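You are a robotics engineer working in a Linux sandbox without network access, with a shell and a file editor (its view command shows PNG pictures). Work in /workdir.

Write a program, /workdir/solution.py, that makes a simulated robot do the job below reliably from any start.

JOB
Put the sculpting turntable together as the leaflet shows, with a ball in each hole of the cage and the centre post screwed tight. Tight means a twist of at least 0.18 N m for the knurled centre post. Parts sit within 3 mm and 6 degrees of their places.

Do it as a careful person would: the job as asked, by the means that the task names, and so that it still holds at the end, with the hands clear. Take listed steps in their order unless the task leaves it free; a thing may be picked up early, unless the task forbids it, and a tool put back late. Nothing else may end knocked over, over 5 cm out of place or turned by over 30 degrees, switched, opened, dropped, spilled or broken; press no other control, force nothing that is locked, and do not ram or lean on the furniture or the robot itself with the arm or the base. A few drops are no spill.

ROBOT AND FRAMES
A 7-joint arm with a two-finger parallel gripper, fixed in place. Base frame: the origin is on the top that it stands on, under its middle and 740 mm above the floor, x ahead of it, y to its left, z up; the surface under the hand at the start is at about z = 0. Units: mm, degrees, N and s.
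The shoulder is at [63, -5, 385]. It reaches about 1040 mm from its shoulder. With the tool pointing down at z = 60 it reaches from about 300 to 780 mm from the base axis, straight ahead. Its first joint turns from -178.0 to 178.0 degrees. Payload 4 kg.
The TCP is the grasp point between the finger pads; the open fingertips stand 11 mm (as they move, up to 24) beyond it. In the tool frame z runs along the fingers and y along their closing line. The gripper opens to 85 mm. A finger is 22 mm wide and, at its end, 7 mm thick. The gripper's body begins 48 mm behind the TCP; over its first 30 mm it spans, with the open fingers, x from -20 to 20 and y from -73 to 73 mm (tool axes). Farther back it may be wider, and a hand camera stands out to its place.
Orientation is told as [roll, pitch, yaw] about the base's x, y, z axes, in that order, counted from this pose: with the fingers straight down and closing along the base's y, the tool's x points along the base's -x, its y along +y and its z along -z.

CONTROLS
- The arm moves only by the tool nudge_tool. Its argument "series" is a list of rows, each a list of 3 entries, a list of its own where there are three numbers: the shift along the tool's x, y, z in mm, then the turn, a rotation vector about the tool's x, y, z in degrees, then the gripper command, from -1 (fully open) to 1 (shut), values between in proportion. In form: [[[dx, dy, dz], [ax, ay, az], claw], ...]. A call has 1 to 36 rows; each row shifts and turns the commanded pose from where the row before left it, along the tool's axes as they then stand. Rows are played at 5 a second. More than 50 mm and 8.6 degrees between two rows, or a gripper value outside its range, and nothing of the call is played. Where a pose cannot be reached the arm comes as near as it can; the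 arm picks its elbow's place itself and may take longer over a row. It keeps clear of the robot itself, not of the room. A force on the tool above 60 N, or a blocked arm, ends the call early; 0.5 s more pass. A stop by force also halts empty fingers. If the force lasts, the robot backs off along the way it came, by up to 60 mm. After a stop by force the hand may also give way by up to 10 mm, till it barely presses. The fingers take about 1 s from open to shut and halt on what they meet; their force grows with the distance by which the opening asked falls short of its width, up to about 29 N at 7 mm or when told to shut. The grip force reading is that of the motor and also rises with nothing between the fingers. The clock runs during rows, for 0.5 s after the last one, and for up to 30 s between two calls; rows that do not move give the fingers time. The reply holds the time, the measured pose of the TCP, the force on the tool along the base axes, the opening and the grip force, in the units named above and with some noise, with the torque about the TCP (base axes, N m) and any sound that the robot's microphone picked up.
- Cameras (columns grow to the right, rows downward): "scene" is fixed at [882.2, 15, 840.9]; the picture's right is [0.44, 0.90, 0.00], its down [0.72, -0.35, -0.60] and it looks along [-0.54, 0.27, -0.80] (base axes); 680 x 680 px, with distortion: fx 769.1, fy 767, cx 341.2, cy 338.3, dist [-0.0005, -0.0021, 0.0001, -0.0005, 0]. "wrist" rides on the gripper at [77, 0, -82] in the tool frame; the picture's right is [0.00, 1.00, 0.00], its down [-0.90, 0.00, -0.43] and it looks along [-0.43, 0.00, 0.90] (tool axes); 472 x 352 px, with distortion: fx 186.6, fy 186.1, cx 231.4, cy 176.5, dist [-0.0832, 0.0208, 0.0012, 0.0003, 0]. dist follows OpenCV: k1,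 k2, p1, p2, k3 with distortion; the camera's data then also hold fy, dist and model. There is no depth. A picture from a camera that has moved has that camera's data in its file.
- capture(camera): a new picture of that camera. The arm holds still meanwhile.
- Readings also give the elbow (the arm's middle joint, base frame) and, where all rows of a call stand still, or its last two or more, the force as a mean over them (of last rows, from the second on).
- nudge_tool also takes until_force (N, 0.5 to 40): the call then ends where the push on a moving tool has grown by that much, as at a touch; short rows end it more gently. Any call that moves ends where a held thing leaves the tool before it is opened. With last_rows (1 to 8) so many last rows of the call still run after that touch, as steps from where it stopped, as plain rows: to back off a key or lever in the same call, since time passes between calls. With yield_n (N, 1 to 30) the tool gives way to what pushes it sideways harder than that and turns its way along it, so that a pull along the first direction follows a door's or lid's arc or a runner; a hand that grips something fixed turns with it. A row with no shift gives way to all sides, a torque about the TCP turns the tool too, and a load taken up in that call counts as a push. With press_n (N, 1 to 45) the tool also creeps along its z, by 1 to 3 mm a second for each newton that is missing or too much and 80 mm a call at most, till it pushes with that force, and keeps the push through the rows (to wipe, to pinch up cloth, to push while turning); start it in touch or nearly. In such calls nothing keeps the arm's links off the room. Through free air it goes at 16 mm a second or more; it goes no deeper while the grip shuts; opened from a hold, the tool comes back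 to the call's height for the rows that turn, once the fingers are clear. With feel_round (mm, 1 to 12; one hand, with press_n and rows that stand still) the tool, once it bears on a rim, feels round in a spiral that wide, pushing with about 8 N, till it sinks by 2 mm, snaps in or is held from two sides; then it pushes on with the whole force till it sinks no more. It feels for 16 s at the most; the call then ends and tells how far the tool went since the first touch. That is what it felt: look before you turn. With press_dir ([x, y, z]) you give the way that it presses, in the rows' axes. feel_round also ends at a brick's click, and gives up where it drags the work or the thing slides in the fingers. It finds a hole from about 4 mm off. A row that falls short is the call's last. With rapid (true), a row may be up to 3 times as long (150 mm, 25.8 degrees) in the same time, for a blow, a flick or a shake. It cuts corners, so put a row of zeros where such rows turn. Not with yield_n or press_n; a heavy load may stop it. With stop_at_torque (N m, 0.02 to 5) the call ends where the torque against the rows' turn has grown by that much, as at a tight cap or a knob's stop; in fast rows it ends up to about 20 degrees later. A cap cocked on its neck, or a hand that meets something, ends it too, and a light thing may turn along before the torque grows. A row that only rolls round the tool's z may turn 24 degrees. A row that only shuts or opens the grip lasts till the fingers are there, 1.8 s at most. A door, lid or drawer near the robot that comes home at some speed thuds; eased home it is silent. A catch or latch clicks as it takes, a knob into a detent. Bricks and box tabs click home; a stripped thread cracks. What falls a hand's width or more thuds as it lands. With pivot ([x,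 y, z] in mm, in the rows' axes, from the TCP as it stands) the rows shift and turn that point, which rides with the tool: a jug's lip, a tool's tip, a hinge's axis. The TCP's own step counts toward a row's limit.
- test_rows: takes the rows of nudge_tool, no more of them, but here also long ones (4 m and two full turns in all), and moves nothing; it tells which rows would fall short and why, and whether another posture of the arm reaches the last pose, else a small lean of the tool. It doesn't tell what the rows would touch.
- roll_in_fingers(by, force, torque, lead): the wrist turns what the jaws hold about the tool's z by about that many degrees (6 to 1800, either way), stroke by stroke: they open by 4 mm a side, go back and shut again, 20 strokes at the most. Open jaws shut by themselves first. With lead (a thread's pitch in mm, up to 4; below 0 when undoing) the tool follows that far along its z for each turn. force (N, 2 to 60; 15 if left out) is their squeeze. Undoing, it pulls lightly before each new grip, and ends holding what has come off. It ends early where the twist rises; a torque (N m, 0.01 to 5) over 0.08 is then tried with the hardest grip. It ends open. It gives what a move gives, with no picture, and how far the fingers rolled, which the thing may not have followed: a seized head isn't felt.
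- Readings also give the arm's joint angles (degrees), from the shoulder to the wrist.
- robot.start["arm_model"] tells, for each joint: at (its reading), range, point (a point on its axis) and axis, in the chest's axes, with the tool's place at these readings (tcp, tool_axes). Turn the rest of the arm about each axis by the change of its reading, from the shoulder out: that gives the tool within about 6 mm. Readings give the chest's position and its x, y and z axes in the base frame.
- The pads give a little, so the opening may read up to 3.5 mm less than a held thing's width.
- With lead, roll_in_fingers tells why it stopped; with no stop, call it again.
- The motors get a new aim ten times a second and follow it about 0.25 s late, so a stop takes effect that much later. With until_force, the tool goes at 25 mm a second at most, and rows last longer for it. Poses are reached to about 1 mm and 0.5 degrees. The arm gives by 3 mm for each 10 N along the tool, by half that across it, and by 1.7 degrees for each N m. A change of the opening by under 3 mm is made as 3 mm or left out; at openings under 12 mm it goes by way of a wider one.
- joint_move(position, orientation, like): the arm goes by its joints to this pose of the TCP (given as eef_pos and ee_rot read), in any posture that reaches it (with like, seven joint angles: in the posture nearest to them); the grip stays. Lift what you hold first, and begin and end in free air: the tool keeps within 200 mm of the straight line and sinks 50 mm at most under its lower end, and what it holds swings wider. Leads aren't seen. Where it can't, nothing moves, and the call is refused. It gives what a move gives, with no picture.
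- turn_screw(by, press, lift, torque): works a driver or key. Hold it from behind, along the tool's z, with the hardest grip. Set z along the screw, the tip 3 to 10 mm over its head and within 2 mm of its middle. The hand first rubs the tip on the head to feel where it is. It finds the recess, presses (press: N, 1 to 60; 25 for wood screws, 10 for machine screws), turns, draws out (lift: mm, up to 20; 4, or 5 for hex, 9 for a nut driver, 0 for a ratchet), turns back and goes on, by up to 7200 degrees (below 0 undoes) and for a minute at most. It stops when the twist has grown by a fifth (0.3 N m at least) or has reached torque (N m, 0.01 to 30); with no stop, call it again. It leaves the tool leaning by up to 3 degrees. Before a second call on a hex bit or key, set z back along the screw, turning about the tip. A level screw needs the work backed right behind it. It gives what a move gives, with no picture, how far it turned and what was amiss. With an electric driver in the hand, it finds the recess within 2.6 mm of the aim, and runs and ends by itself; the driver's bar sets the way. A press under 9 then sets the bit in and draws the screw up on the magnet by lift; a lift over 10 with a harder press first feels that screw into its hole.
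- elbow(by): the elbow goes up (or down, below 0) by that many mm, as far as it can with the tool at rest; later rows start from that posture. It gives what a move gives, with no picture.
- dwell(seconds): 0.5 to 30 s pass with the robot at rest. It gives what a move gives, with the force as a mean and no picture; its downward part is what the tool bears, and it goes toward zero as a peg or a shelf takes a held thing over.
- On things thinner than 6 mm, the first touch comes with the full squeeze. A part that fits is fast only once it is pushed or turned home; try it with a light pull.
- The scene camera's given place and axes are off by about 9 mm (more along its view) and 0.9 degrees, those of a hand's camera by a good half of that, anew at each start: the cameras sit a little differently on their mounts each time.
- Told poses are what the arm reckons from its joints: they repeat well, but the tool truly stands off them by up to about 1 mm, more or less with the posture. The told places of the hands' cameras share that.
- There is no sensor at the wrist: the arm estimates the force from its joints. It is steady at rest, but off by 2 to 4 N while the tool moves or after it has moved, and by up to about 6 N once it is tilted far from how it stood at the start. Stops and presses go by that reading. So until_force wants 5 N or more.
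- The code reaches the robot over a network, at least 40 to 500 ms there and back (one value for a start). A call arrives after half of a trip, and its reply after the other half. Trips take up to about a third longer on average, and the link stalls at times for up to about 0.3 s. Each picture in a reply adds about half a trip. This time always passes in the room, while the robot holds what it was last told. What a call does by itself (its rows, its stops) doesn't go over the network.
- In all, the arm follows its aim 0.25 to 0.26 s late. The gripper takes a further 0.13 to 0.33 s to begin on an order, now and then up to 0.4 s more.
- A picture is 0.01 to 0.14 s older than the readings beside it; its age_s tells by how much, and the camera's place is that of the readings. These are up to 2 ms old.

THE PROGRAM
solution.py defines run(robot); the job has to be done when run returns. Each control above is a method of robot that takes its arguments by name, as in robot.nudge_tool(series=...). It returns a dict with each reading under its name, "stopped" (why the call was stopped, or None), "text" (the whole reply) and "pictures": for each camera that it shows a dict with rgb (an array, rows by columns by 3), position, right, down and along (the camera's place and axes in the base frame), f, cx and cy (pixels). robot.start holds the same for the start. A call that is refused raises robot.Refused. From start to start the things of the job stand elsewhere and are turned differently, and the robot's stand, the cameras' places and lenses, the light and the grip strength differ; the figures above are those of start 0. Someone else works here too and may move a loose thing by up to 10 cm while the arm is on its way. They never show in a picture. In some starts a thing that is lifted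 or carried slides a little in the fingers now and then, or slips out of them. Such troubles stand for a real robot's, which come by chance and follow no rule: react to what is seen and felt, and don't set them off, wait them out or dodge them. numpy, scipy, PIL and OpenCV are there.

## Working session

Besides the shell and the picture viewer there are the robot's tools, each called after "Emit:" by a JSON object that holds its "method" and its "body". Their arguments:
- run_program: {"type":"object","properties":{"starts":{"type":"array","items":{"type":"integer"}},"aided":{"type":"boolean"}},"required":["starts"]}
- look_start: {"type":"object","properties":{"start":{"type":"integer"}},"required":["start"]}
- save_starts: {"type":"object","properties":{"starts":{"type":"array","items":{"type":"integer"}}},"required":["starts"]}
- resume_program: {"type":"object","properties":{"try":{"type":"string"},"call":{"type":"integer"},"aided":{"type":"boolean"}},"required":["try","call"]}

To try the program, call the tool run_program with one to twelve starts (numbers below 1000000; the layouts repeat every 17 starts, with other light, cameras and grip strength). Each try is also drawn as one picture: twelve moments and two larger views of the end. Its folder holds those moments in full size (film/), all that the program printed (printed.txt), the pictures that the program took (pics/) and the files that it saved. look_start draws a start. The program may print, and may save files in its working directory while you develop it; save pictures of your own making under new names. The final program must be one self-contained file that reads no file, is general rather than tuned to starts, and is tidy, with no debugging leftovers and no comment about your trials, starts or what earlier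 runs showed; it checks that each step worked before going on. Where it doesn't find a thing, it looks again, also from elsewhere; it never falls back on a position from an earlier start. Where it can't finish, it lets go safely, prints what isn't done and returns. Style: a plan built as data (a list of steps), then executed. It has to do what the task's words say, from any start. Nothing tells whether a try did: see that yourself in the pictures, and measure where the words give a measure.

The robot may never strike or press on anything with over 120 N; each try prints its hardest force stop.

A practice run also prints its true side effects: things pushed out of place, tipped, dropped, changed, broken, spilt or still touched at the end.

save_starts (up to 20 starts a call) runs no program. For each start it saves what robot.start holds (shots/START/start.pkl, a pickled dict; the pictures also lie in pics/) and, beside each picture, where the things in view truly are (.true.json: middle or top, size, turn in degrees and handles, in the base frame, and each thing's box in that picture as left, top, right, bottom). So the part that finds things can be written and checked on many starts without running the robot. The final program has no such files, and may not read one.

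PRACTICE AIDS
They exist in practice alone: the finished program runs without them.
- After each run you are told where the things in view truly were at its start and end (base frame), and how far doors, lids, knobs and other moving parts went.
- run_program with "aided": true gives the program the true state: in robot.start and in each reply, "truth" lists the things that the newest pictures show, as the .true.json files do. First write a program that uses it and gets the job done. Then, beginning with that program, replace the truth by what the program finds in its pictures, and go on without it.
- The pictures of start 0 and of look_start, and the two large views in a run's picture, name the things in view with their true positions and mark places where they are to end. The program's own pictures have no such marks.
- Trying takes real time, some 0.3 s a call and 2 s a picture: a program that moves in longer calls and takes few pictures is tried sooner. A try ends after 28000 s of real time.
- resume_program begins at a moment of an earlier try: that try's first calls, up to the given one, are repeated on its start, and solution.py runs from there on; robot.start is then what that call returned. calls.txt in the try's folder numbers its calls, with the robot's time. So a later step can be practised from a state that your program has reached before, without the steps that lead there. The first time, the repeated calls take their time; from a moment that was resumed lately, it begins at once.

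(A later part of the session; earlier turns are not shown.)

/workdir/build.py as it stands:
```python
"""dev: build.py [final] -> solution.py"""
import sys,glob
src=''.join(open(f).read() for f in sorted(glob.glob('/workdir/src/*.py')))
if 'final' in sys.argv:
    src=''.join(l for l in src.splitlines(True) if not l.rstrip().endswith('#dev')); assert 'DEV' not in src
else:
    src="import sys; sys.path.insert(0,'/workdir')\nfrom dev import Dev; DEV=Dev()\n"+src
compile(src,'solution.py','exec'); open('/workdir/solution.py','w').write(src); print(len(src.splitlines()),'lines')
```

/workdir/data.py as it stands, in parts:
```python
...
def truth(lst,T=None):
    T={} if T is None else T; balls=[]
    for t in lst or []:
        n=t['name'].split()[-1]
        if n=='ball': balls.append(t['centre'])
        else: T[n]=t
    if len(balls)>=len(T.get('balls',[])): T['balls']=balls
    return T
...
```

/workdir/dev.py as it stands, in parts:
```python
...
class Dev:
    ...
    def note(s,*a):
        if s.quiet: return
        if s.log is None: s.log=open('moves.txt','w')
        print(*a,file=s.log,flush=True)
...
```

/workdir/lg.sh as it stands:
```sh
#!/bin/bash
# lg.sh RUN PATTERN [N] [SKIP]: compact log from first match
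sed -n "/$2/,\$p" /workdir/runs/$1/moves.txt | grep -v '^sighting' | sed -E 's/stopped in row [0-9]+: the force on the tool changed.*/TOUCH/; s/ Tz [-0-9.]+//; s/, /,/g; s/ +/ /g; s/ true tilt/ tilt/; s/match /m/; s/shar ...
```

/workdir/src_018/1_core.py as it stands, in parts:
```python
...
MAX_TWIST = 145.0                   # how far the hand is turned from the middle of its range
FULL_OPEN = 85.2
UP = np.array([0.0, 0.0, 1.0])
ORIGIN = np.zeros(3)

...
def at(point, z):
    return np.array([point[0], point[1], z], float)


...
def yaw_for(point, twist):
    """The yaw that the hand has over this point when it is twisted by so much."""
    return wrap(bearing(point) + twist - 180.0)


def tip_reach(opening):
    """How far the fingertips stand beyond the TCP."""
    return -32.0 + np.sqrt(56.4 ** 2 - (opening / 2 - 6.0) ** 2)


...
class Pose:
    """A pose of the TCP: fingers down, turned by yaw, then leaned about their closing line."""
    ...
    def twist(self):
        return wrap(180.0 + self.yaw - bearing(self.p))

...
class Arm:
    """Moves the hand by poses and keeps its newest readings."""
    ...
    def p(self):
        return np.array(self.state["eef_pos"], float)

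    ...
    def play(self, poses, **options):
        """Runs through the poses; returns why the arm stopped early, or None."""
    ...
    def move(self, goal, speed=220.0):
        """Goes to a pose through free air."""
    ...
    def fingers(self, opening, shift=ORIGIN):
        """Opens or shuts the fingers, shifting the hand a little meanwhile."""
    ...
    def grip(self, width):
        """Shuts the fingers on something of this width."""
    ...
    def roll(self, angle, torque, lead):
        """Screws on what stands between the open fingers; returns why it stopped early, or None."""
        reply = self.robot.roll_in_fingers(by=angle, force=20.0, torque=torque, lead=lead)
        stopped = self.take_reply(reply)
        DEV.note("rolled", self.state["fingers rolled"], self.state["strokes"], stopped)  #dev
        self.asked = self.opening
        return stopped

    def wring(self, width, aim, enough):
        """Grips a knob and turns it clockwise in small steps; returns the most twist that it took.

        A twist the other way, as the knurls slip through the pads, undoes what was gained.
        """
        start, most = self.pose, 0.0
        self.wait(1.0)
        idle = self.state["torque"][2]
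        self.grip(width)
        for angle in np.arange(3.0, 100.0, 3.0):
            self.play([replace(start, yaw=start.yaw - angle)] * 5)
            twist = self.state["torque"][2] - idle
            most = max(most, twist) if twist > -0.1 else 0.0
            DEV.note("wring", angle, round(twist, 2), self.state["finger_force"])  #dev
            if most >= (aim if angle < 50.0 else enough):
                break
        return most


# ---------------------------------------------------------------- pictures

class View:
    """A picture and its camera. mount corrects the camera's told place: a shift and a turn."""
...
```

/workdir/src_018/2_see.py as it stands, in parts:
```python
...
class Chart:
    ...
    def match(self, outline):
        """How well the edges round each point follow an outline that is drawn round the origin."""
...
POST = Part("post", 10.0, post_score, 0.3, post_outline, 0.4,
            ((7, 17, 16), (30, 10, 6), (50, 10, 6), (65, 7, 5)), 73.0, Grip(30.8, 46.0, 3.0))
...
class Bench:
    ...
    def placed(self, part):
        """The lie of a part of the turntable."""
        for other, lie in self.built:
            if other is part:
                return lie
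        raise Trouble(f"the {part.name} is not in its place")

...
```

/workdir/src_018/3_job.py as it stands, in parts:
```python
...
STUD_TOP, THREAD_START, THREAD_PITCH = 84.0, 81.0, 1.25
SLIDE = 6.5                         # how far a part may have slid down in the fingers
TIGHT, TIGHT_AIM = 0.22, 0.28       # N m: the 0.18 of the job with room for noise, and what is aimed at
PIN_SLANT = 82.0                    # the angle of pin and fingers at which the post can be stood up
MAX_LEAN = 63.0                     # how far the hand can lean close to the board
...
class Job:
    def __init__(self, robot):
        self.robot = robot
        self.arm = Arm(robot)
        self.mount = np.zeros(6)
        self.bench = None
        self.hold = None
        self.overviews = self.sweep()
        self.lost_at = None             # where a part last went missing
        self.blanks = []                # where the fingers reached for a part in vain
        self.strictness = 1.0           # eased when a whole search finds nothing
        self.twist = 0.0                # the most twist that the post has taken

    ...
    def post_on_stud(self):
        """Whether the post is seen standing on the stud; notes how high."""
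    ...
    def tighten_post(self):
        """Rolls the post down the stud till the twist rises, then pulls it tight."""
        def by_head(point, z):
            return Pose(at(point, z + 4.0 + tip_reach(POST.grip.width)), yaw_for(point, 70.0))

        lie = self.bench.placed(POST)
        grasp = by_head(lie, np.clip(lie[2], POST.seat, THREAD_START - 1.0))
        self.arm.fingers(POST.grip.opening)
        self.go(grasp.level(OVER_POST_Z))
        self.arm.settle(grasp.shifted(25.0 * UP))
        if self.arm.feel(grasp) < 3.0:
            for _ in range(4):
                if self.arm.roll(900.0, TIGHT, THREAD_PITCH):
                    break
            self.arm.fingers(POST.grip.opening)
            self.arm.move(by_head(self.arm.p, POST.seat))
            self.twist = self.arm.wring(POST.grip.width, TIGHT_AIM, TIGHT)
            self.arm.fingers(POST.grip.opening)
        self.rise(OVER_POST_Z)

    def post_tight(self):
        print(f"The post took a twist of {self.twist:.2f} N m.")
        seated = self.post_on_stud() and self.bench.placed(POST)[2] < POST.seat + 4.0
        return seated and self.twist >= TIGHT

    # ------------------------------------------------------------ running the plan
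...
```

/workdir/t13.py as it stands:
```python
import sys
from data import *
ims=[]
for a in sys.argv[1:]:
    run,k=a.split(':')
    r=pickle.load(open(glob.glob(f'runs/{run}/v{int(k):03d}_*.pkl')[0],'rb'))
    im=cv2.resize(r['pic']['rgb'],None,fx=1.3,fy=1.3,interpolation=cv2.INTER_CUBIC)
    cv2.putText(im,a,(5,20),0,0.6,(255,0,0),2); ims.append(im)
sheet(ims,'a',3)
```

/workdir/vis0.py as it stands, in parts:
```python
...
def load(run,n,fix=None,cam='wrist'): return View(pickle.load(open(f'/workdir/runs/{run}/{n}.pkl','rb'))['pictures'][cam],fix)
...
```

```bash
cd /workdir; cat > t15.py <<'EOF'
import re,glob,numpy as np
for d in sorted(glob.glob('runs/019_start*')):
    R=[]
    for l in open(d+'/moves.txt'):
        m=re.match(r'\s+([\d.]+) \[(.*?)\] \[(.*?)\] F \[(.*?)\] Tz ([-\d.]+) op ([\d.]+) q \[(.*?)\]',l)
        if m:
            f=lambda s:[float(x) for x in s.split(',')]
            R.append([float(m.group(1))]+f(m.group(2))+f(m.group(3))+f(m.group(4))+[float(m.group(5)),float(m.group(6))]+f(m.group(7)))
    R=np.array(R); free=(R[:,3]>120)&(np.abs(R[:,4:6]).max(1)<3)
    dq=np.r_[0,np.diff(R[:,18])]; T=R[:,10]
    dy=np.r_[0,(np.diff(R[:,6])+180)%360-180]
    print(d[-7:],'n',free.sum(),'mean %.3f std %.3f'%(T[free].mean(),T[free].std()),'| q7 down %.2f±%.2f up %.2f±%.2f still %.2f±%.2f'%tuple(x for m in (dq<-2,dq>2,abs(dq)<=0) for x in (T[free&m].mean(),T[free&m].std())),'lag1 %.2f'%np.corrcoef(T[:-1][free[1:]&free[:-1]],T[1:][free[1:]&free[:-1]])[0,1])
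EOF
python3 t15.py; grep -n "tighten\|roll_in" runs/010*/calls.txt | head; cat runs/010*/printed.txt | cut -c1-260 | head -60
```

```text
start30 n 103 mean 0.003 std 0.071 | q7 down 0.04±0.07 up -0.02±0.07 still 0.00±0.06 lag1 0.11
start31 n 81 mean 0.104 std 0.082 | q7 down 0.11±0.08 up 0.13±0.05 still 0.09±0.10 lag1 0.31
start33 n 120 mean -0.046 std 0.119 | q7 down -0.03±0.13 up -0.04±0.12 still -0.06±0.09 lag1 0.07
start34 n 81 mean -0.014 std 0.058 | q7 down -0.02±0.06 up -0.04±0.05 still -0.00±0.05 lag1 0.40
start35 n 97 mean -0.050 std 0.055 | q7 down -0.06±0.05 up -0.05±0.06 still -0.05±0.06 lag1 0.27
start36 n 94 mean 0.033 std 0.055 | q7 down 0.04±0.05 up 0.03±0.06 still 0.04±0.05 lag1 0.07
start37 n 90 mean -0.001 std 0.076 | q7 down -0.00±0.06 up 0.00±0.07 still 0.01±0.08 lag1 0.29
start39 n 82 mean 0.166 std 0.081 | q7 down 0.17±0.10 up 0.21±0.07 still 0.15±0.07 lag1 0.03
start40 n 106 mean 0.082 std 0.075 | q7 down 0.08±0.08 up 0.09±0.05 still 0.08±0.08 lag1 0.58
start41 n 100 mean -0.042 std 0.105 | q7 down -0.02±0.10 up -0.06±0.09 still -0.05±0.10 lag1 0.10
start43 n 92 mean -0.083 std 0.084 | q7 down -0.10±0.07 up -0.09±0.10 still -0.04±0.09 lag1 0.18
start44 n 102 mean 0.011 std 0.099 | q7 down 0.03±0.09 up 0.01±0.11 still -0.00±0.09 lag1 0.19
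279:279 394.7 s roll_in_fingers
281:281 456.6 s roll_in_fingers
283:283 510.9 s roll_in_fingers
 t 512.5 [380.6, 318.5, 99.6] [0.5, -0.2, 70.8] F [-1.1, -1.7, 0.5] T [0.23, -0.1, -0.09] op 45.2 ff 0.0 q [14.4, 57.5, -49.1, 104.4, -121.6, -47.7, -22.9] stop None []
grip t 515.2 [380.6, 318.5, 99.6] [0.5, -0.2, 70.8] F [-1.2, -1.5, 0.3] T [0.12, -0.17, -0.05] op 29.6 ff 28.8 q [14.4, 57.5, -49.1, 104.4, -121.6, -47.7, -23.0] stop None []
70.2 [0.26, -0.13, 0.24] None [] 
68.5 [0.24, -0.12, 0.39] None [] 
67.2 [0.43, 0.13, 0.18] None [] 
   truth knurled centre post [380.0, 318.0, 108.0] -180.0 0 [73.0, 143.0]
65.6 [0.08, -0.22, 0.38] None [] 
64.1 [0.09, -0.18, 0.56] None [] 
62.9 [0.42, 0.01, 0.48] None [] 
   truth knurled centre post [380.0, 318.0, 108.0] 177.0 0 [73.0, 143.0]
58.9 [0.08, 0.01, 0.53] None [] 
54.8 [0.14, -0.04, 0.44] None [] 
50.8 [-0.02, -0.05, 0.35] None [] 
   truth knurled centre post [380.0, 318.0, 108.0] 176.0 0 [73.0, 143.0]
46.7 [0.28, 0.13, 0.23] None [] 
42.5 [0.27, 0.02, 0.31] None [] 
38.0 [0.23, 0.0, 0.13] None [] 
   truth knurled centre post [380.0, 318.0, 108.0] 176.0 0 [73.0, 143.0]
34.1 [0.15, 0.03, -0.04] None [] 
30.1 [0.09, -0.02, 0.11] None [] 
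 t 539.0 [381.0, 318.4, 99.4] [0.5, 0.0, 30.0] F [0.0, -0.8, 1.0] T [0.17, 0.04, 0.05] op 45.6 ff 0.1 q [19.1, 53.3, -40.1, 104.7, -129.8, -41.5, -57.6] stop None []
   truth knurled centre post [380.0, 318.0, 108.0] 176.0 0 [73.0, 143.0]
   truth bronze bush [380.0, 318.0, 62.0] 66.0 0 [51.0, 73.0]
```

```bash
cd /workdir
for s in 30 31 33 34 35 36 37 39 40 41 43 44; do echo $s $(grep roll_in runs/019_start$s/calls.txt | tail -1) ff $(grep '^wring' runs/019_start$s/moves.txt | head -1 | awk '{print $4}'); done; grep -h '^wring' runs/017_start2/moves.txt; grep roll_in runs/017_start2/calls.txt | tail -1
cat src/1_core.py > /tmp/x.py; cat > /tmp/exp.py <<'EOF'

def run(robot):
    arm=Arm(robot); arm.asked=arm.opening
    def yaws():
        T={t['name'].split()[-1]:t for t in robot.capture(camera='wrist').get('truth') or []}
        return [T[n]['yaw'] if n in T else None for n in ('post','foot')]
    arm.fingers(46.)
    start=Pose(at(arm.p,77+tip_reach(30.8)),yaw_for(arm.p,70.))
    arm.move(replace(start,yaw=start.yaw+16))
    idle=[]
    for a in range(14,-1,-2):
        arm.play([replace(start,yaw=start.yaw+a)]*3); idle.append(arm.state['torque'][2])
    print('idle',idle,round(np.mean(idle),2),yaws())
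    arm.grip(30.8); out=[]
    for a in range(2,71,2):
        arm.play([replace(start,yaw=start.yaw-a)]*3)
        out.append(f"{a}:{arm.state['torque'][2]-np.mean(idle):.2f}/{arm.opening}"+(f" {yaws()}" if a%4==0 else ''))
    print(arm.state['finger_force'],' '.join(out).replace('.0,',',').replace('.0]',']'))
    arm.fingers(46.)
EOF
(echo "import sys; sys.path.insert(0,'/workdir')"; echo "from dev import Dev; DEV=Dev()"; cat /tmp/x.py /tmp/exp.py) > solution.py
```

```text
30 285 685.5 s roll_in_fingers ff 37.9
31 253 620.0 s roll_in_fingers ff 42.6
33 347 758.2 s roll_in_fingers ff 25.9
34 247 628.0 s roll_in_fingers ff 21.7
35 276 619.2 s roll_in_fingers ff 20.5
36 277 601.7 s roll_in_fingers ff 35.4
37 263 595.3 s roll_in_fingers ff 26.9
39 242 581.0 s roll_in_fingers ff 37.8
40 308 680.8 s roll_in_fingers ff 31.4
41 297 649.2 s roll_in_fingers ff 40.1
43 284 710.9 s roll_in_fingers ff 27.7
44 299 659.3 s roll_in_fingers ff 38.6
wring 3.0 0.3 19.7
303 670.1 s roll_in_fingers
```

Emit:
{"method": "resume_program", "body": {"try": "019_start35", "call": 276, "aided": true}}

```text
start 35: the program ran to its end; ended at 685 s after 64 calls; force stops 0; side effects: none; picture: runs/020_start35/film.png
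truly, at the start (base frame, mm): white ball cage middle [245.0, 223.0, 20.0], turned 0.0 degrees; steel ball middle [565.0, 168.0, 31.0], turned 0.0 degrees; steel ball middle [610.0, 168.0, 31.0], turned 0.0 degrees; steel ball middle [655.0, 168.0, 31.0], turned 0.0 degrees; steel ball middle [565.0, 218.0, 31.0], turned 0.0 degrees; steel ball middle [610.0, 218.0, 31.0], turned 0.0 degrees; steel ball middle [655.0, 218.0, 31.0], turned 0.0 degrees; aluminium turntable plate middle [635.0, 333.0, 22.0], turned 0.0 degrees; bronze bush middle [290.0, 353.0, 23.0], turned 0.0 degrees; knurled centre post middle [172.0, 314.0, 23.0], turned -146.0 degrees; blue turntable foot middle [430.0, 268.0, 48.0], turned 0.0 degrees; turntable parts board middle [430.0, 268.0, 12.0], turned 0.0 degrees
truly, at the end (base frame, mm): white ball cage middle [429.0, 267.0, 42.0], turned -15.0 degrees; aluminium turntable plate middle [429.0, 267.0, 53.0], turned 5.0 degrees; bronze bush middle [429.0, 267.0, 62.0], turned -22.0 degrees; knurled centre post middle [430.0, 267.0, 108.0], turned 4.0 degrees; blue turntable foot middle [430.0, 267.0, 48.0], turned -1.0 degrees; turntable parts board middle [430.0, 268.0, 12.0], turned 0.0 degrees; turntable leaflet middle [430.0, 535.0, 133.0], turned 0.0 degrees
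idle [-0.03, -0.08, 0.0, -0.1, -0.14, -0.09, 0.05, -0.11] -0.06 [10.0, 0.0]
20.9 2:0.24/31.9 4:0.15/31.9 [10, 0] 6:0.15/31.9 8:0.14/31.9 [10, 0] 10:0.22/31.9 12:0.21/31.6 [10, 0] 14:0.06/31.6 16:0.05/31.6 [9, 0] 18:0.05/31.3 20:0.08/31.3 [9, 0] 22:-0.09/30.7 24:-0.05/30.4 [9, 0] 26:-0.07/30.1 28:0.04/29.4 [9, 0] 30:0.30/29.4 32:0.30/29.4 [8, 0] 34:0.35/29.4 36:0.43/30.1 [5, 0] 38:0.36/30.4 40:0.42/30.7 [5, 0] 42:0.24/30.7 44:0.22/31.3 [4, 0] 46:0.33/31.3 48:0.30/31.6 [4, -1] 50:0.20/31.6 52:0.26/31.9 [4, -1] 54:0.27/31.9 56:0.08/31.9 [4, -1] 58:0.20/31.9 60:0.17/31.9 [4, -1] 62:0.13/31.6 64:0.01/31.6 [4, -1] 66:0.07/31.6 68:0.13/31.3 [4, -1] 70:-0.19/31.3
```

Emit:
{"method": "resume_program", "body": {"try": "019_start41", "call": 297, "aided": true}}

```text
start 41: the program ran to its end; ended at 711 s after 65 calls; force stops 0; side effects: none; picture: runs/021_start41/film.png
truly, at the start (base frame, mm): white ball cage middle [129.0, -242.0, 20.0], turned -98.0 degrees; steel ball middle [168.0, -565.0, 31.0], turned -90.0 degrees; steel ball middle [168.0, -610.0, 31.0], turned -90.0 degrees; steel ball middle [168.0, -655.0, 31.0], turned -90.0 degrees; steel ball middle [218.0, -565.0, 31.0], turned -90.0 degrees; steel ball middle [218.0, -610.0, 31.0], turned -90.0 degrees; steel ball middle [218.0, -655.0, 31.0], turned -90.0 degrees; aluminium turntable plate middle [333.0, -635.0, 22.0], turned -90.0 degrees; bronze bush middle [375.0, -266.0, 23.0], turned -139.0 degrees; knurled centre post middle [377.0, -124.0, 17.0], turned 82.0 degrees; blue turntable foot middle [268.0, -430.0, 48.0], turned -90.0 degrees; turntable parts board middle [268.0, -430.0, 12.0], turned -90.0 degrees; turntable leaflet middle [535.0, -430.0, 133.0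], turned -90.0 degrees
truly, at the end (base frame, mm): aluminium turntable plate middle [268.0, -431.0, 53.0], turned -117.0 degrees; bronze bush middle [268.0, -430.0, 62.0], turned -163.0 degrees; knurled centre post middle [268.0, -430.0, 108.0], turned -130.0 degrees; blue turntable foot middle [268.0, -430.0, 48.0], turned -120.0 degrees; turntable parts board middle [268.0, -430.0, 12.0], turned -90.0 degrees; turntable leaflet middle [535.0, -430.0, 133.0], turned -90.0 degrees
idle [0.13, -0.01, 0.01, -0.07, -0.12, 0.06, 0.06, 0.0] 0.01 [-87.0, -91.0]
39.7 2:-0.02/32.1 4:0.25/32.1 [-91, -91] 6:0.39/32.1 8:0.35/32.1 [-93, -91] 10:0.28/32.1 12:0.29/32.1 [-93, -91] 14:0.20/31.6 16:0.10/31.6 [-93, -91] 18:-0.09/31.6 20:-0.04/31.3 [-93, -91] 22:0.03/31.3 24:-0.07/30.8 [-93, -92] 26:-0.09/30.5 28:-0.02/30.0 [-93, -91] 30:-0.13/29.7 32:0.10/29.7 [-93, -91] 34:0.30/29.7 36:0.42/29.7 [-97, -92] 38:0.40/29.7 40:0.22/29.7 [-101, -95] 42:0.42/29.7 44:-0.10/29.7 [-105, -99] 46:0.32/29.7 48:0.59/29.7 [-109, -102] 50:0.17/29.7 52:0.55/29.7 [-113, -105] 54:0.21/29.7 56:0.25/29.7 [-116, -109] 58:0.54/29.7 60:-0.03/29.7 [-120, -112] 62:0.15/29.7 64:0.49/29.7 [-124, -115] 66:0.74/29.7 68:0.41/30.0 [-128, -119] 70:0.44/30.0
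```

Emit:
{"method": "resume_program", "body": {"try": "019_start33", "call": 347, "aided": true}}

```text
start 33: the program ran to its end; ended at 824 s after 65 calls; force stops 0; side effects: none; picture: runs/022_start33/film.png
truly, at the start (base frame, mm): white ball cage middle [195.0, 273.0, 20.0], turned 0.0 degrees; steel ball middle [515.0, 218.0, 31.0], turned 0.0 degrees; steel ball middle [560.0, 218.0, 31.0], turned 0.0 degrees; steel ball middle [605.0, 218.0, 31.0], turned 0.0 degrees; steel ball middle [515.0, 268.0, 31.0], turned 0.0 degrees; steel ball middle [560.0, 268.0, 31.0], turned 0.0 degrees; steel ball middle [605.0, 268.0, 31.0], turned 0.0 degrees; aluminium turntable plate middle [536.0, 376.0, 22.0], turned -2.0 degrees; bronze bush middle [180.0, 427.0, 23.0], turned -179.0 degrees; knurled centre post middle [81.0, 423.0, 18.0], turned -154.0 degrees; turntable leaflet middle [380.0, 585.0, 133.0], turned 0.0 degrees; blue turntable foot middle [380.0, 318.0, 48.0], turned 0.0 degrees; turntable parts board middle [380.0, 318.0, 12.0], turned 0.0 degrees
truly, at the end (base frame, mm): aluminium turntable plate middle [379.0, 317.0, 53.0], turned 2.0 degrees; bronze bush middle [379.0, 317.0, 62.0], turned 18.0 degrees; knurled centre post middle [380.0, 318.0, 108.0], turned 140.0 degrees; blue turntable foot middle [380.0, 318.0, 48.0], turned -3.0 degrees; turntable parts board middle [380.0, 318.0, 12.0], turned 0.0 degrees; turntable leaflet middle [380.0, 585.0, 133.0], turned 0.0 degrees
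idle [0.02, -0.08, 0.01, 0.08, -0.18, -0.19, -0.04, 0.0] -0.05 [154.0, -1.0]
25.9 2:0.28/31.7 4:0.24/32.0 [152, -1] 6:0.24/32.0 8:0.22/32.0 [152, -1] 10:0.25/32.0 12:0.10/32.0 [151, -1] 14:-0.00/31.7 16:0.09/31.7 [151, -1] 18:0.03/31.7 20:0.07/31.4 [151, -1] 22:0.05/31.4 24:0.12/30.7 [151, -1] 26:0.04/30.4 28:-0.08/30.1 [151, -1] 30:-0.06/29.4 32:0.29/29.4 [151, -1] 34:0.16/29.4 36:0.40/29.4 [147, -1] 38:0.38/29.4 40:0.53/29.4 [144, -2] 42:0.41/30.1 44:0.27/30.1 [142, -3] 46:0.35/30.4 48:0.39/30.7 [141, -3] 50:0.25/31.4 52:0.22/31.4 [141, -3] 54:0.26/31.7 56:0.29/31.7 [141, -3] 58:0.23/31.7 60:0.29/32.0 [141, -3] 62:-0.02/32.0 64:-0.00/32.0 [140, -3] 66:0.05/32.0 68:0.04/32.0 [140, -3] 70:-0.00/31.7
```

```bash
cd /workdir
cat > /tmp/ed.py <<'EOF'
def sub(f,a,b):
    s=open(f).read(); assert s.count(a)==1,(f,a,s.count(a)); open(f,'w').write(s.replace(a,b))
C,S,J='src/1_core.py','src/2_see.py','src/3_job.py'
s=open(C).read(); a=s.index('    def wring('); b=s.index('\n\n# ---------------------------------------------------------------- pictures')
s=s[:a]+'''    def wring(self, width, least):
        """Grips a knob and turns it clockwise in small steps till it is sure to bear some twist.

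        Single readings scatter, so runs of them are set against a run with open fingers.
        Returns the twist, or None if the knob never bore that much.
        """
        def twist_at(angle):
            self.play([replace(start, yaw=start.yaw - angle)] * 3)
            return self.state["torque"][2]

        start, twists = self.pose, []
        idle = np.mean([twist_at(angle) for angle in range(2, 18, 2)])
        self.grip(width)
        for angle in range(18, 100, 2):
            twists.append(twist_at(angle) - idle)
            DEV.note("wring", angle, round(twists[-1], 2), self.state["finger_force"])  #dev
            for count in range(4, len(twists) + 1):
                mean = float(np.mean(twists[-count:]))
                if mean - TWIST_SCATTER / np.sqrt(count) >= least:
                    return mean
        return None
'''+s[b:]
open(C,'w').write(s)
sub(C,'''FULL_OPEN = 85.2
''','''FULL_OPEN = 85.2
TWIST_SCATTER = 0.25                # N m: how far a single reading of the torque may be off
''')
sub(J,'''TIGHT, TIGHT_AIM = 0.22, 0.28       # N m: the 0.18 of the job with room for noise, and what is aimed at
''','''TIGHT, ROLL_TORQUE = 0.18, 0.22     # N m: what the job asks for, and where the rolling ends
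''')
sub(J,'self.arm.roll(900.0, TIGHT, THREAD_PITCH)','self.arm.roll(900.0, ROLL_TORQUE, THREAD_PITCH)')
sub(J,'self.arm.wring(POST.grip.width, TIGHT_AIM, TIGHT)','self.arm.wring(POST.grip.width, TIGHT)')
sub(J,'''        self.twist = 0.0                # the most twist that the post has taken''','''        self.twist = None               # the twist that the post has borne, once it is tight''')
sub(J,'''        print(f"The post took a twist of {self.twist:.2f} N m.")
        seated = self.post_on_stud() and self.bench.placed(POST)[2] < POST.seat + 4.0
        return seated and self.twist >= TIGHT
''','''        """Whether the post is seen down on the bush, and has borne the twist."""
        seated = self.post_on_stud() and self.bench.placed(POST)[2] < POST.seat + 4.0
        if seated and self.twist:
            print(f"The post bore a twist of {self.twist:.2f} N m.")
        return seated and self.twist is not None
''')
EOF
python3 /tmp/ed.py; python3 build.py
cat > t16.py <<'EOF'
import re
from data import *
for d in sorted(glob.glob('runs/01[3-9]_start*')+glob.glob('runs/0[2-9]*_start*')):
    if not os.path.exists(d+'/moves.txt'): continue
    pend=None
    for l in open(d+'/moves.txt'):
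        m=re.match(r'\s+([\d.]+) \[(.*?)\]',l)
        if m: t=float(m.group(1)); p=np.array(m.group(2).split(','),float)
        if l.startswith('hold'): part=l.split()[1]; t0,p0=t,p
        if l.startswith('!!') and ('slipped' in l or 'closed on' in l or 'met some' in l):
            pend=f"{d[5:]} {part if 'slipped' in l else l[3:50].strip()} dt {t-t0:.1f} dxy {np.hypot(*(p-p0)[:2]):.0f} z {p[2]:.0f}"; pp=p; who=part if 'slipped' in l else ('bush' if '50.2' in l else 'post')
        if l.startswith('view') and pend:
            T=truth(pickle.load(open(f'{d}/v{int(l.split()[1]):03d}_look.pkl','rb'))['truth'])
            if who in T: c=np.array(T[who]['centre']); print(pend,'-> lies',f"{np.hypot(*(c-pp)[:2]):.0f} away z{c[2]} tilt",T[who]['tilt']); pend=None
EOF
python3 t16.py
```

```text
1501 lines
013_start2 bush dt 3.5 dxy 0 z 72 -> lies 2 away z23.0 tilt 0
013_start2 bush dt 4.7 dxy 1 z 140 -> lies 1 away z23.0 tilt 0
013_start2 the fingers closed on 48.1 mm, not on 51.6 mm dt 24.7 dxy 1 z 97 -> lies 92 away z23.0 tilt 100
013_start2 the fingers closed on 48.1 mm, not on 51.6 mm dt 39.5 dxy 1 z 98 -> lies 92 away z23.0 tilt 100
013_start2 the fingers closed on 48.1 mm, not on 51.6 mm dt 56.6 dxy 3 z 96 -> lies 91 away z23.0 tilt 100
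015_start3 cage dt 2.1 dxy 0 z 68 -> lies 1 away z20.0 tilt 0
015_start9 post dt 5.6 dxy 122 z 140 -> lies 56 away z23.0 tilt 100
017_start2 post dt 4.8 dxy 49 z 140 -> lies 60 away z23.0 tilt 100
017_start6 post dt 3.0 dxy 0 z 140 -> lies 86 away z11.0 tilt 100
017_start6 post dt 3.3 dxy 1 z 140 -> lies 58 away z29.0 tilt 113
019_start30 post dt 3.4 dxy 1 z 141 -> lies 1 away z23.0 tilt 100
019_start33 bush dt 3.6 dxy 3 z 140 -> lies 3 away z23.0 tilt 0
019_start33 post dt 4.7 dxy 96 z 139 -> lies 127 away z17.0 tilt 113
019_start33 post dt 3.3 dxy 1 z 140 -> lies 2 away z59.0 tilt 0
019_start37 cage dt 2.4 dxy 1 z 72 -> lies 1 away z20.0 tilt 0
019_start40 post dt 6.4 dxy 105 z 140 -> lies 65 away z23.0 tilt 100
019_start40 post dt 1.5 dxy 0 z 73 -> lies 133 away z47.0 tilt 0
019_start41 post dt 3.1 dxy 1 z 140 -> lies 2 away z59.0 tilt 0
019_start43 the fingers closed on 0.0 mm, not on 50.2 mm dt 39.9 dxy 313 z 96 -> lies 69 away z23.0 tilt 0
```

```bash
cd /workdir; cat >> dev.py <<'EOF'

# forced drops (practice only): drops.json = {start: [[grip width, level distance from the pick], ...]}
import json,os
def _sabotage(s,arm):
    if not hasattr(s,'drops'):
        try: s.drops=json.load(open('/workdir/drops.json')).get(os.getcwd().split('start')[-1],[])
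        except Exception: s.drops=[]
        s.origin=None; plain=arm.rows
        def rows(poses):
            R=plain(poses)
            if not arm.load: s.origin=None; return R
            if s.origin is None: s.origin=arm.p
            for drop in s.drops:
                if drop[0]!=arm.load: continue
                for k,q in enumerate(poses):
                    if np.hypot(*(q.p-s.origin)[:2])>drop[1]:
                        s.drops.remove(drop); s.note('FORCED DROP',drop)
                        z=[0,0,0]; o=1-2*(arm.load+12)/85.2
                        return R[:min(k+1,24)]+[[z,z,o]]*4+[[z,z,1.0]]*8
                break
            return R
        arm.rows=rows
    if not arm.load: s.origin=None
_reply=Dev.reply
def reply(s,arm): _sabotage(s,arm); _reply(s,arm)
Dev.reply=reply
EOF
cat > drops.json <<'EOF'
{"47":[[43.0,65],[50.2,20],[10.0,200]],
 "48":[[43.0,95],[50.2,60],[30.8,90]],
 "52":[[53.2,40],[50.2,80],[30.8,130]],
 "54":[[53.2,90],[10.0,150]],
 "56":[[50.2,130],[10.0,280],[30.8,50]],
 "51":[[43.0,45],[50.2,50],[10.0,250]]}
EOF
python3 build.py
```

```text
1501 lines
```

Emit:
{"method": "run_program", "body": {"starts": [47,48,52,54,56,51], "aided": true}}

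```text
start 47: the program ran to its end; ended at 517 s after 279 calls; force stops 0; side effects: none; picture: runs/023_start47/film.png
truly, at the start (base frame, mm): white ball cage middle [245.0, 223.0, 20.0], turned 0.0 degrees; steel ball middle [565.0, 168.0, 31.0], turned 0.0 degrees; steel ball middle [610.0, 168.0, 31.0], turned 0.0 degrees; steel ball middle [655.0, 168.0, 31.0], turned 0.0 degrees; steel ball middle [565.0, 218.0, 31.0], turned 0.0 degrees; steel ball middle [610.0, 218.0, 31.0], turned 0.0 degrees; steel ball middle [655.0, 218.0, 31.0], turned 0.0 degrees; aluminium turntable plate middle [635.0, 333.0, 22.0], turned 0.0 degrees; bronze bush middle [449.0, 387.0, 23.0], turned -146.0 degrees; knurled centre post middle [189.0, 410.0, 20.0], turned 86.0 degrees; turntable leaflet middle [430.0, 535.0, 133.0], turned 0.0 degrees; blue turntable foot middle [430.0, 268.0, 48.0], turned 0.0 degrees; turntable parts board middle [430.0, 268.0, 12.0], turned 0.0 degrees
truly, at the end (base frame, mm): white ball cage middle [316.0, 233.0, 31.0], turned -11.0 degrees; steel ball middle [565.0, 168.0, 31.0], turned 0.0 degrees; steel ball middle [610.0, 168.0, 31.0], turned 0.0 degrees; steel ball middle [655.0, 168.0, 31.0], turned 0.0 degrees; steel ball middle [565.0, 218.0, 31.0], turned 0.0 degrees; steel ball middle [610.0, 218.0, 31.0], turned 0.0 degrees; steel ball middle [655.0, 218.0, 31.0], turned 0.0 degrees; aluminium turntable plate middle [635.0, 333.0, 22.0], turned 0.0 degrees; bronze bush middle [449.0, 387.0, 23.0], turned -146.0 degrees; knurled centre post middle [192.0, 409.0, 20.0], turned 38.0 degrees; blue turntable foot middle [430.0, 268.0, 48.0], turned 0.0 degrees; turntable parts board middle [430.0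, 268.0, 12.0], turned 0.0 degrees; turntable leaflet middle [430.0, 535.0, 133.0], turned 0.0 degrees
cage over the spindle: the part slipped out of the fingers
cage over the spindle: the fingers met something on their way to the cage
cage over the spindle: the fingers met something on their way to the cage
cage over the spindle: the fingers met something on their way to the cage
cage over the spindle: the fingers met something on their way to the cage
cage over the spindle: the fingers met something on their way to the cage
cage over the spindle: the fingers met something on their way to the cage
cage over the spindle: the fingers met something on their way to the cage
Not done: cage over the spindle; ball 1 into the cage; ball 2 into the cage; ball 3 into the cage; ball 4 into the cage; ball 5 into the cage; ball 6 into the cage; plate onto the balls; bush into the plate; centre post stood on its head; centre post onto the stud; centre post screwed tight

start 48: the program ran to its end; ended at 493 s after 226 calls; force stops 0; side effects: none; picture: runs/023_start48/film.png
truly, at the start (base frame, mm): white ball cage middle [245.0, 223.0, 20.0], turned 0.0 degrees; steel ball middle [565.0, 168.0, 31.0], turned 0.0 degrees; steel ball middle [610.0, 168.0, 31.0], turned 0.0 degrees; steel ball middle [655.0, 168.0, 31.0], turned 0.0 degrees; steel ball middle [565.0, 218.0, 31.0], turned 0.0 degrees; steel ball middle [610.0, 218.0, 31.0], turned 0.0 degrees; steel ball middle [655.0, 218.0, 31.0], turned 0.0 degrees; aluminium turntable plate middle [635.0, 333.0, 22.0], turned 0.0 degrees; bronze bush middle [312.0, 345.0, 23.0], turned 178.0 degrees; knurled centre post middle [200.0, 392.0, 23.0], turned -13.0 degrees; turntable leaflet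 middle [430.0, 535.0, 133.0], turned 0.0 degrees; blue turntable foot middle [430.0, 268.0, 48.0], turned 0.0 degrees; turntable parts board middle [430.0, 268.0, 12.0], turned 0.0 degrees
truly, at the end (base frame, mm): white ball cage middle [345.0, 228.0, 34.0], turned -14.0 degrees; steel ball middle [565.0, 168.0, 31.0], turned 0.0 degrees; steel ball middle [610.0, 168.0, 31.0], turned 0.0 degrees; steel ball middle [655.0, 168.0, 31.0], turned 0.0 degrees; steel ball middle [565.0, 218.0, 31.0], turned 0.0 degrees; steel ball middle [610.0, 218.0, 31.0], turned 0.0 degrees; steel ball middle [655.0, 218.0, 31.0], turned 0.0 degrees; aluminium turntable plate middle [635.0, 333.0, 22.0], turned 0.0 degrees; bronze bush middle [312.0, 345.0, 23.0], turned 178.0 degrees; knurled centre post middle [200.0, 397.0, 23.0], turned 49.0 degrees; blue turntable foot middle [430.0, 268.0, 48.0], turned 0.0 degrees; turntable parts board middle [430.0, 268.0, 12.0], turned 0.0 degrees; turntable leaflet middle [430.0, 535.0, 133.0], turned 0.0 degrees
cage over the spindle: the part slipped out of the fingers
cage over the spindle: the cage is not to be found
cage over the spindle: the cage is not to be found
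cage over the spindle: the cage is not to be found
cage over the spindle: the cage is not to be found
cage over the spindle: the cage is not to be found
cage over the spindle: the cage is not to be found
cage over the spindle: the cage is not to be found
Not done: cage over the spindle; ball 1 into the cage; ball 2 into the cage; ball 3 into the cage; ball 4 into the cage; ball 5 into the cage; ball 6 into the cage; plate onto the balls; bush into the plate; centre post stood on its head; centre post onto the stud; centre post screwed tight

start 52: the program ran to its end; ended at 798 s after 405 calls; force stops 0; side effects: none; picture: runs/023_start52/film.png
truly, at the start (base frame, mm): white ball cage middle [245.0, 223.0, 20.0], turned 0.0 degrees; steel ball middle [565.0, 168.0, 31.0], turned 0.0 degrees; steel ball middle [610.0, 168.0, 31.0], turned 0.0 degrees; steel ball middle [655.0, 168.0, 31.0], turned 0.0 degrees; steel ball middle [565.0, 218.0, 31.0], turned 0.0 degrees; steel ball middle [610.0, 218.0, 31.0], turned 0.0 degrees; steel ball middle [655.0, 218.0, 31.0], turned 0.0 degrees; aluminium turntable plate middle [635.0, 333.0, 22.0], turned 0.0 degrees; bronze bush middle [290.0, 353.0, 23.0], turned 0.0 degrees; knurled centre post middle [172.0, 314.0, 23.0], turned -146.0 degrees; turntable leaflet middle [430.0, 535.0, 133.0], turned 0.0 degrees; blue turntable foot middle [430.0, 268.0, 48.0], turned 0.0 degrees; turntable parts board middle [430.0, 268.0, 12.0], turned 0.0 degrees
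truly, at the end (base frame, mm): white ball cage middle [431.0, 267.0, 42.0], turned -15.0 degrees; aluminium turntable plate middle [433.0, 251.0, 55.0], turned 1.0 degrees; bronze bush middle [348.0, 287.0, 31.0], turned -10.0 degrees; knurled centre post middle [170.0, 317.0, 23.0], turned 152.0 degrees; blue turntable foot middle [430.0, 268.0, 48.0], turned 0.0 degrees; turntable parts board middle [430.0, 268.0, 12.0], turned 0.0 degrees; turntable leaflet middle [430.0, 535.0, 133.0], turned 0.0 degrees
plate onto the balls: the part slipped out of the fingers
plate onto the balls: the part slipped out of the fingers
bush into the plate: the part slipped out of the fingers
bush into the plate: the bush is not to be found
bush into the plate: the bush is not to be found
bush into the plate: the bush is not to be found
bush into the plate: the bush is not to be found
bush into the plate: the bush is not to be found
bush into the plate: the bush is not to be found
bush into the plate: the bush is not to be found
Not done: bush into the plate; centre post stood on its head; centre post onto the stud; centre post screwed tight

start 54: the program ran to its end; ended at 609 s after 321 calls; force stops 0; side effects: none; picture: runs/023_start54/film.png
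truly, at the start (base frame, mm): white ball cage middle [245.0, 173.0, 20.0], turned 0.0 degrees; steel ball middle [565.0, 118.0, 31.0], turned 0.0 degrees; steel ball middle [610.0, 118.0, 31.0], turned 0.0 degrees; steel ball middle [655.0, 118.0, 31.0], turned 0.0 degrees; steel ball middle [565.0, 168.0, 31.0], turned 0.0 degrees; steel ball middle [610.0, 168.0, 31.0], turned 0.0 degrees; steel ball middle [655.0, 168.0, 31.0], turned 0.0 degrees; aluminium turntable plate middle [616.0, 284.0, 22.0], turned 163.0 degrees; bronze bush middle [396.0, 341.0, 23.0], turned 104.0 degrees; knurled centre post middle [129.0, 311.0, 17.0], turned 156.0 degrees
truly, at the end (base frame, mm): white ball cage middle [430.0, 218.0, 42.0], turned -12.0 degrees; steel ball middle [445.0, 174.0, 44.0], turned 60.0 degrees; steel ball middle [414.0, 262.0, 44.0], turned -61.0 degrees; steel ball middle [399.0, 184.0, 44.0], turned 40.0 degrees; steel ball middle [384.0, 229.0, 44.0], turned -14.0 degrees; aluminium turntable plate middle [515.0, 252.0, 41.0], turned 160.0 degrees; bronze bush middle [396.0, 341.0, 23.0], turned 104.0 degrees; knurled centre post middle [129.0, 311.0, 17.0], turned 159.0 degrees; blue turntable foot middle [430.0, 218.0, 48.0], turned 0.0 degrees; turntable parts board middle [430.0, 218.0, 12.0], turned 0.0 degrees; turntable leaflet middle [430.0, 485.0, 133.0], turned 0.0 degrees
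plate onto the balls: the part slipped out of the fingers
plate onto the balls: the plate is not to be found
plate onto the balls: the plate is not to be found
plate onto the balls: the plate is not to be found
plate onto the balls: the plate is not to be found
plate onto the balls: the plate is not to be found
plate onto the balls: the plate is not to be found
plate onto the balls: the plate is not to be found
Not done: plate onto the balls; bush into the plate; centre post stood on its head; centre post onto the stud; centre post screwed tight

start 56: the program ran to its end; ended at 805 s after 397 calls; force stops 0; side effects: none; picture: runs/023_start56/film.png
truly, at the start (base frame, mm): white ball cage middle [195.0, 273.0, 20.0], turned 0.0 degrees; steel ball middle [515.0, 218.0, 31.0], turned 0.0 degrees; steel ball middle [560.0, 218.0, 31.0], turned 0.0 degrees; steel ball middle [605.0, 218.0, 31.0], turned 0.0 degrees; steel ball middle [515.0, 268.0, 31.0], turned 0.0 degrees; steel ball middle [560.0, 268.0, 31.0], turned 0.0 degrees; steel ball middle [605.0, 268.0, 31.0], turned 0.0 degrees; aluminium turntable plate middle [585.0, 383.0, 22.0], turned 0.0 degrees; bronze bush middle [185.0, 423.0, 23.0], turned 9.0 degrees; knurled centre post middle [61.0, 450.0, 17.0], turned 139.0 degrees; blue turntable foot middle [380.0, 318.0, 48.0], turned 0.0 degrees; turntable parts board middle [380.0, 318.0, 12.0], turned 0.0 degrees
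truly, at the end (base frame, mm): white ball cage middle [381.0, 319.0, 42.0], turned -20.0 degrees; aluminium turntable plate middle [391.0, 322.0, 53.0], turned 8.0 degrees; bronze bush middle [262.0, 293.0, 23.0], turned -57.0 degrees; knurled centre post middle [61.0, 451.0, 17.0], turned 139.0 degrees; blue turntable foot middle [380.0, 319.0, 48.0], turned 0.0 degrees; turntable parts board middle [380.0, 318.0, 12.0], turned 0.0 degrees; turntable leaflet middle [380.0, 585.0, 133.0], turned 0.0 degrees
look the bench over: the pictures do not agree
ball 1 into the cage: there is no room for the hand
bush into the plate: the part slipped out of the fingers
bush into the plate: the bush did not go down to its place
bush into the plate: the bush did not go down to its place
bush into the plate: the bush did not go down to its place
bush into the plate: the bush did not go down to its place
bush into the plate: the bush did not go down to its place
bush into the plate: the bush did not go down to its place
bush into the plate: the bush did not go down to its place
Not done: bush into the plate; centre post stood on its head; centre post onto the stud; centre post screwed tight

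start 51: the program ran to its end; ended at 773 s after 440 calls; force stops 0; side effects: none; picture: runs/023_start51/film.png
truly, at the start (base frame, mm): white ball cage middle [195.0, 273.0, 20.0], turned 0.0 degrees; steel ball middle [515.0, 218.0, 31.0], turned 0.0 degrees; steel ball middle [560.0, 218.0, 31.0], turned 0.0 degrees; steel ball middle [605.0, 218.0, 31.0], turned 0.0 degrees; steel ball middle [515.0, 268.0, 31.0], turned 0.0 degrees; steel ball middle [560.0, 268.0, 31.0], turned 0.0 degrees; steel ball middle [605.0, 268.0, 31.0], turned 0.0 degrees; aluminium turntable plate middle [569.0, 381.0, 22.0], turned -15.0 degrees; bronze bush middle [298.0, 437.0, 23.0], turned -4.0 degrees; knurled centre post middle [113.0, 447.0, 23.0], turned -20.0 degrees; turntable leaflet middle [380.0, 585.0, 133.0], turned 0.0 degrees; blue turntable foot middle [380.0, 318.0, 48.0], turned 0.0 degrees; turntable parts board middle [380.0, 318.0, 12.0], turned 0.0 degrees
truly, at the end (base frame, mm): aluminium turntable plate middle [378.0, 319.0, 53.0], turned -7.0 degrees; bronze bush middle [377.0, 318.0, 62.0], turned -113.0 degrees; knurled centre post middle [349.0, 429.0, 23.0], turned 85.0 degrees; turntable leaflet middle [380.0, 585.0, 133.0], turned 0.0 degrees; blue turntable foot middle [377.0, 319.0, 48.0], turned 0.0 degrees; turntable parts board middle [380.0, 318.0, 12.0], turned 0.0 degrees
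cage over the spindle: the part slipped out of the fingers
bush into the plate: the part slipped out of the fingers
bush into the plate: the bush is not to be found
bush into the plate: the bush is not to be found
bush into the plate: the bush did not go down to its place
bush into the plate: the bush did not go down to its place
centre post stood on its head: the part slipped out of the fingers
centre post stood on its head: there is no room to take the post
centre post stood on its head: there is no room to take the post
centre post stood on its head: there is no room to take the post
centre post stood on its head: there is no room to take the post
centre post stood on its head: there is no room to take the post
centre post stood on its head: there is no room to take the post
centre post stood on its head: there is no room to take the post
Not done: centre post stood on its head; centre post onto the stud; centre post screwed tight
```

```bash
cd /workdir
for s in 47 48 52 54 56 51; do echo "== $s: $(grep -A60 'FORCED' runs/023_start$s/moves.txt | grep -E '^(FORCED|view)' | awk '/FORCED/{printf "| %s%s ",$3,$4; n=0; next} n++<3{printf "%s ",$2}') last $(grep -c '^view' runs/023_start$s/moves.txt)"; done
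python3 - <<'EOF'
from data import *
for s,n in ((47,'cage'),(48,'cage'),(52,'bush'),(52,'plate'),(54,'plate'),(56,'bush'),(56,'plate'),(51,'bush'),(51,'post')):
    last=None; out=[]
    for f in sorted(glob.glob(f'runs/023_start{s}/v*.pkl')):
        T=truth(pickle.load(open(f,'rb'))['truth'])
        if n in T:
            c=np.array(T[n]['centre'])
            if last is None or np.linalg.norm(c-last)>3: out.append(f"v{f[-12:-9]} {c.astype(int).tolist()} t{T[n]['tilt']}"); last=c
    print(s,n,'; '.join(out[:7]))
EOF
sed -n '1,/ball 2/p' runs/023_start56/moves.txt | grep -E '^(==|!!|calib|board)' | cut -c1-130
```

```text
== 47: | [43.0,65] 13 14 15  last 110
== 48: | [43.0,95] 13 14 15  last 99
== 52: | [53.2,40] 34 35 36 | [50.2,80] 42 43 44  last 135
== 54: | [53.2,90] 35 36 37  last 114
== 56: | [50.2,130] 48 49 50  last 72
== 51: | [43.0,45] 13 14 15 | [50.2,50] 42 43 44 | [10.0,250] 90 91 92  last 110
47 cage v001 [245, 223, 20] t0; v013 [320, 230, 32] t11; v082 [317, 233, 31] t11
48 cage v001 [245, 223, 20] t0; v013 [345, 228, 34] t14
52 bush v001 [290, 353, 23] t0; v042 [348, 287, 31] t34
52 plate v001 [635, 333, 22] t0; v034 [578, 313, 22] t0; v039 [398, 190, 118] t0; v040 [430, 251, 55] t6
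54 plate v001 [616, 284, 22] t0; v035 [515, 252, 41] t16
56 bush v001 [185, 423, 23] t0; v048 [292, 297, 23] t0; v053 [329, 269, 117] t0; v054 [341, 271, 117] t0; v056 [263, 293, 23] t0; v060 [340, 272, 116] t0; v062 [261, 293, 23] t0
56 plate v001 [585, 383, 22] t0; v044 [362, 237, 119] t0; v045 [379, 322, 53] t0; v048 [391, 321, 53] t0
51 bush v001 [298, 437, 23] t0; v042 [319, 379, 31] t39; v076 [329, 265, 125] t38; v077 [333, 260, 125] t38; v079 [327, 263, 125] t40; v080 [487, 365, 23] t0; v085 [330, 268, 117] t1
51 post v001 [113, 447, 23] t102; v013 [115, 451, 23] t100; v090 [349, 429, 23] t100
== look the bench over survey
calibration [-2.43 -4.02  3.87  0.07  0.96 -2.5 ] [381.15 318.02] 0.90625
board [384.  320.1   2.4] 616.520263671875 297.69012451171875 [381.6 318.3   2.3] 0.9400544959128065
calibration [-2.13 -4.21  4.11  0.05  0.82 -2.15] [381.07 318.01] 0.48725868725868726
!! the pictures do not agree
== look the bench over surveyed
== cage over the spindle stack
== cage over the spindle sits
== ball 1 into the cage add_ball
!! there is no room for the hand
== ball 1 into the cage balls_in
== ball 1 into the cage add_ball
== ball 1 into the cage balls_in
== ball 2 into the cage add_ball
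```

```bash
cd /workdir; python3 t13.py 023_start47:13 023_start48:13 023_start54:35 023_start52:40 023_start52:42 023_start56:49 023_start51:42 023_start51:91 023_start56:11; ./lg.sh 023_start56 'ball 1 into' 24 | cut -c1-120; grep -E '^lie' runs/023_start56/moves.txt | head -22 | grep -v ball | cut -c1-150
```

```text
== ball 1 into the cage add_ball
 88.0 [355.2,294.3,140.0] [-135.3] F [-0.8,-0.7,-0.1] op 31.5 
 90.3 [611.6,216.2,139.9] [-158.4] F [-0.9,-0.4,-0.2] op 31.5 
 91.4 [612.0,217.1,87.1] [-158.7] F [-1.0,-0.8,0.7] op 31.5 
view 16 look
lie ball [607.6 216. 21.5 0. 0. 20. ] m0.65 s0.67 ERR [ 2.6 -2. 0. ] tilt 0 yaw 0.0
lie ball [601.6 213.2 12. 0. 0. 10. ] m0.74 s0.92 ERR [-3.4 -4.8 -9.5] tilt 0 yaw 0.0
lie ball [605.1 265. 21.5 0. 0. -10. ] m0.56 s0.71 ERR [ 0.1 -3. 0. ] tilt 0 yaw 0.0
lie ball [560.1 263.3 21.5 0. 0. 0.8] m0.55 s0.62 ERR [ 0.1 -4.7 0. ] tilt 0 yaw 0.0
!! there is no room for the hand
== ball 1 into the cage balls_in
 92.9 [611.7,215.9,139.4] [-158.8] F [-1.4,0.8,-0.1] op 31.5 
 95.3 [351.6,290.6,140.4] [-135.0] F [-1.3,-0.3,1.3] op 31.5 
view 17 look
lie cage [380.5 318.9 34.3 0. 0. 42.4] m0.77 s0.80 ERR [ 0.5 -0.1 0.3] tilt 0 yaw -20.0
hole [414.5 349.9 34.5] 0.018 true []
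hole [370.6 363.8 34.5] 0.002 true []
hole [336.6 332.8 34.5] 0.007 true []
hole [346.5 287.9 34.5] 0.019 true []
hole [390.3 274. 34.5] 0.017 true []
hole [424.3 305. 34.5] 0.009 true []
== ball 1 into the cage add_ball
 98.3 [608.9,266.1,139.3] [-153.9] F [-1.3,0.7,-0.2] op 31.5 
 99.5 [609.0,265.9,85.8] [-154.4] F [-1.3,-0.1,0.3] op 31.5 
lie cage [198.6 276.3  12.    0.    0.    2.3] match 0.88 share 1.00 ERR [3.6 3.3 0. ] true tilt 0 yaw 0.0
lie cage [196.5 265.2  12.    0.    0.    2.2] match 0.86 share 1.00 ERR [ 1.5 -7.8  0. ] true tilt 0 yaw 0.0
lie plate [584.2 380.1  12.    0.    0.   -0. ] match 0.93 share 1.00 ERR [-0.8 -2.9  0. ] true tilt 0 yaw 0.0
lie bush [182.7 425.9  12.    0.    0.   -0. ] match 0.90 share 1.00 ERR [-2.3  2.9  0.3] true tilt 0 yaw 9.0
lie bush [180.  415.   12.    0.    0.    8.6] match 0.68 share 1.00 ERR [-5.  -8.   0.3] true tilt 0 yaw 9.0
lie post [ 88.8 453.2  29.2 185.  112.1   0. ] match 0.41 share 0.63 ERR [-4.5  0.3 -1. ] true tilt 113 yaw 139.0
lie post [ 63.3 444.6  17.2 269.7 101.8   0. ] match 0.27 share 0.40 ERR [  2.1 -39.7  -6.9] true tilt 113 yaw 139.0
lie cage [196.6 272.7  12.    0.    0.    2.2] match 0.92 share 0.96 ERR [ 1.6 -0.3  0. ] true tilt 0 yaw 0.0
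lie cage [196.6 272.7  12.    0.    0.    2.3] match 0.87 share 0.97 ERR [ 1.6 -0.3  0. ] true tilt 0 yaw 0.0
lie cage [196.5 272.8  12.    0.    0.    2.5] match 0.93 share 0.95 ERR [ 1.5 -0.2  0. ] true tilt 0 yaw 0.0
lie cage [331.4 269.1 108.1  44.7   0.3   0. ] match 0.00 share 0.00 ERR [0.5 0.2 0.1] true tilt 1 yaw -19.0
lie foot [379.9 319.   12.    0.    0.   -0.6] match 0.87 share 1.00 ERR [-0.1  1.   0. ] true tilt 0 yaw 0.0
```

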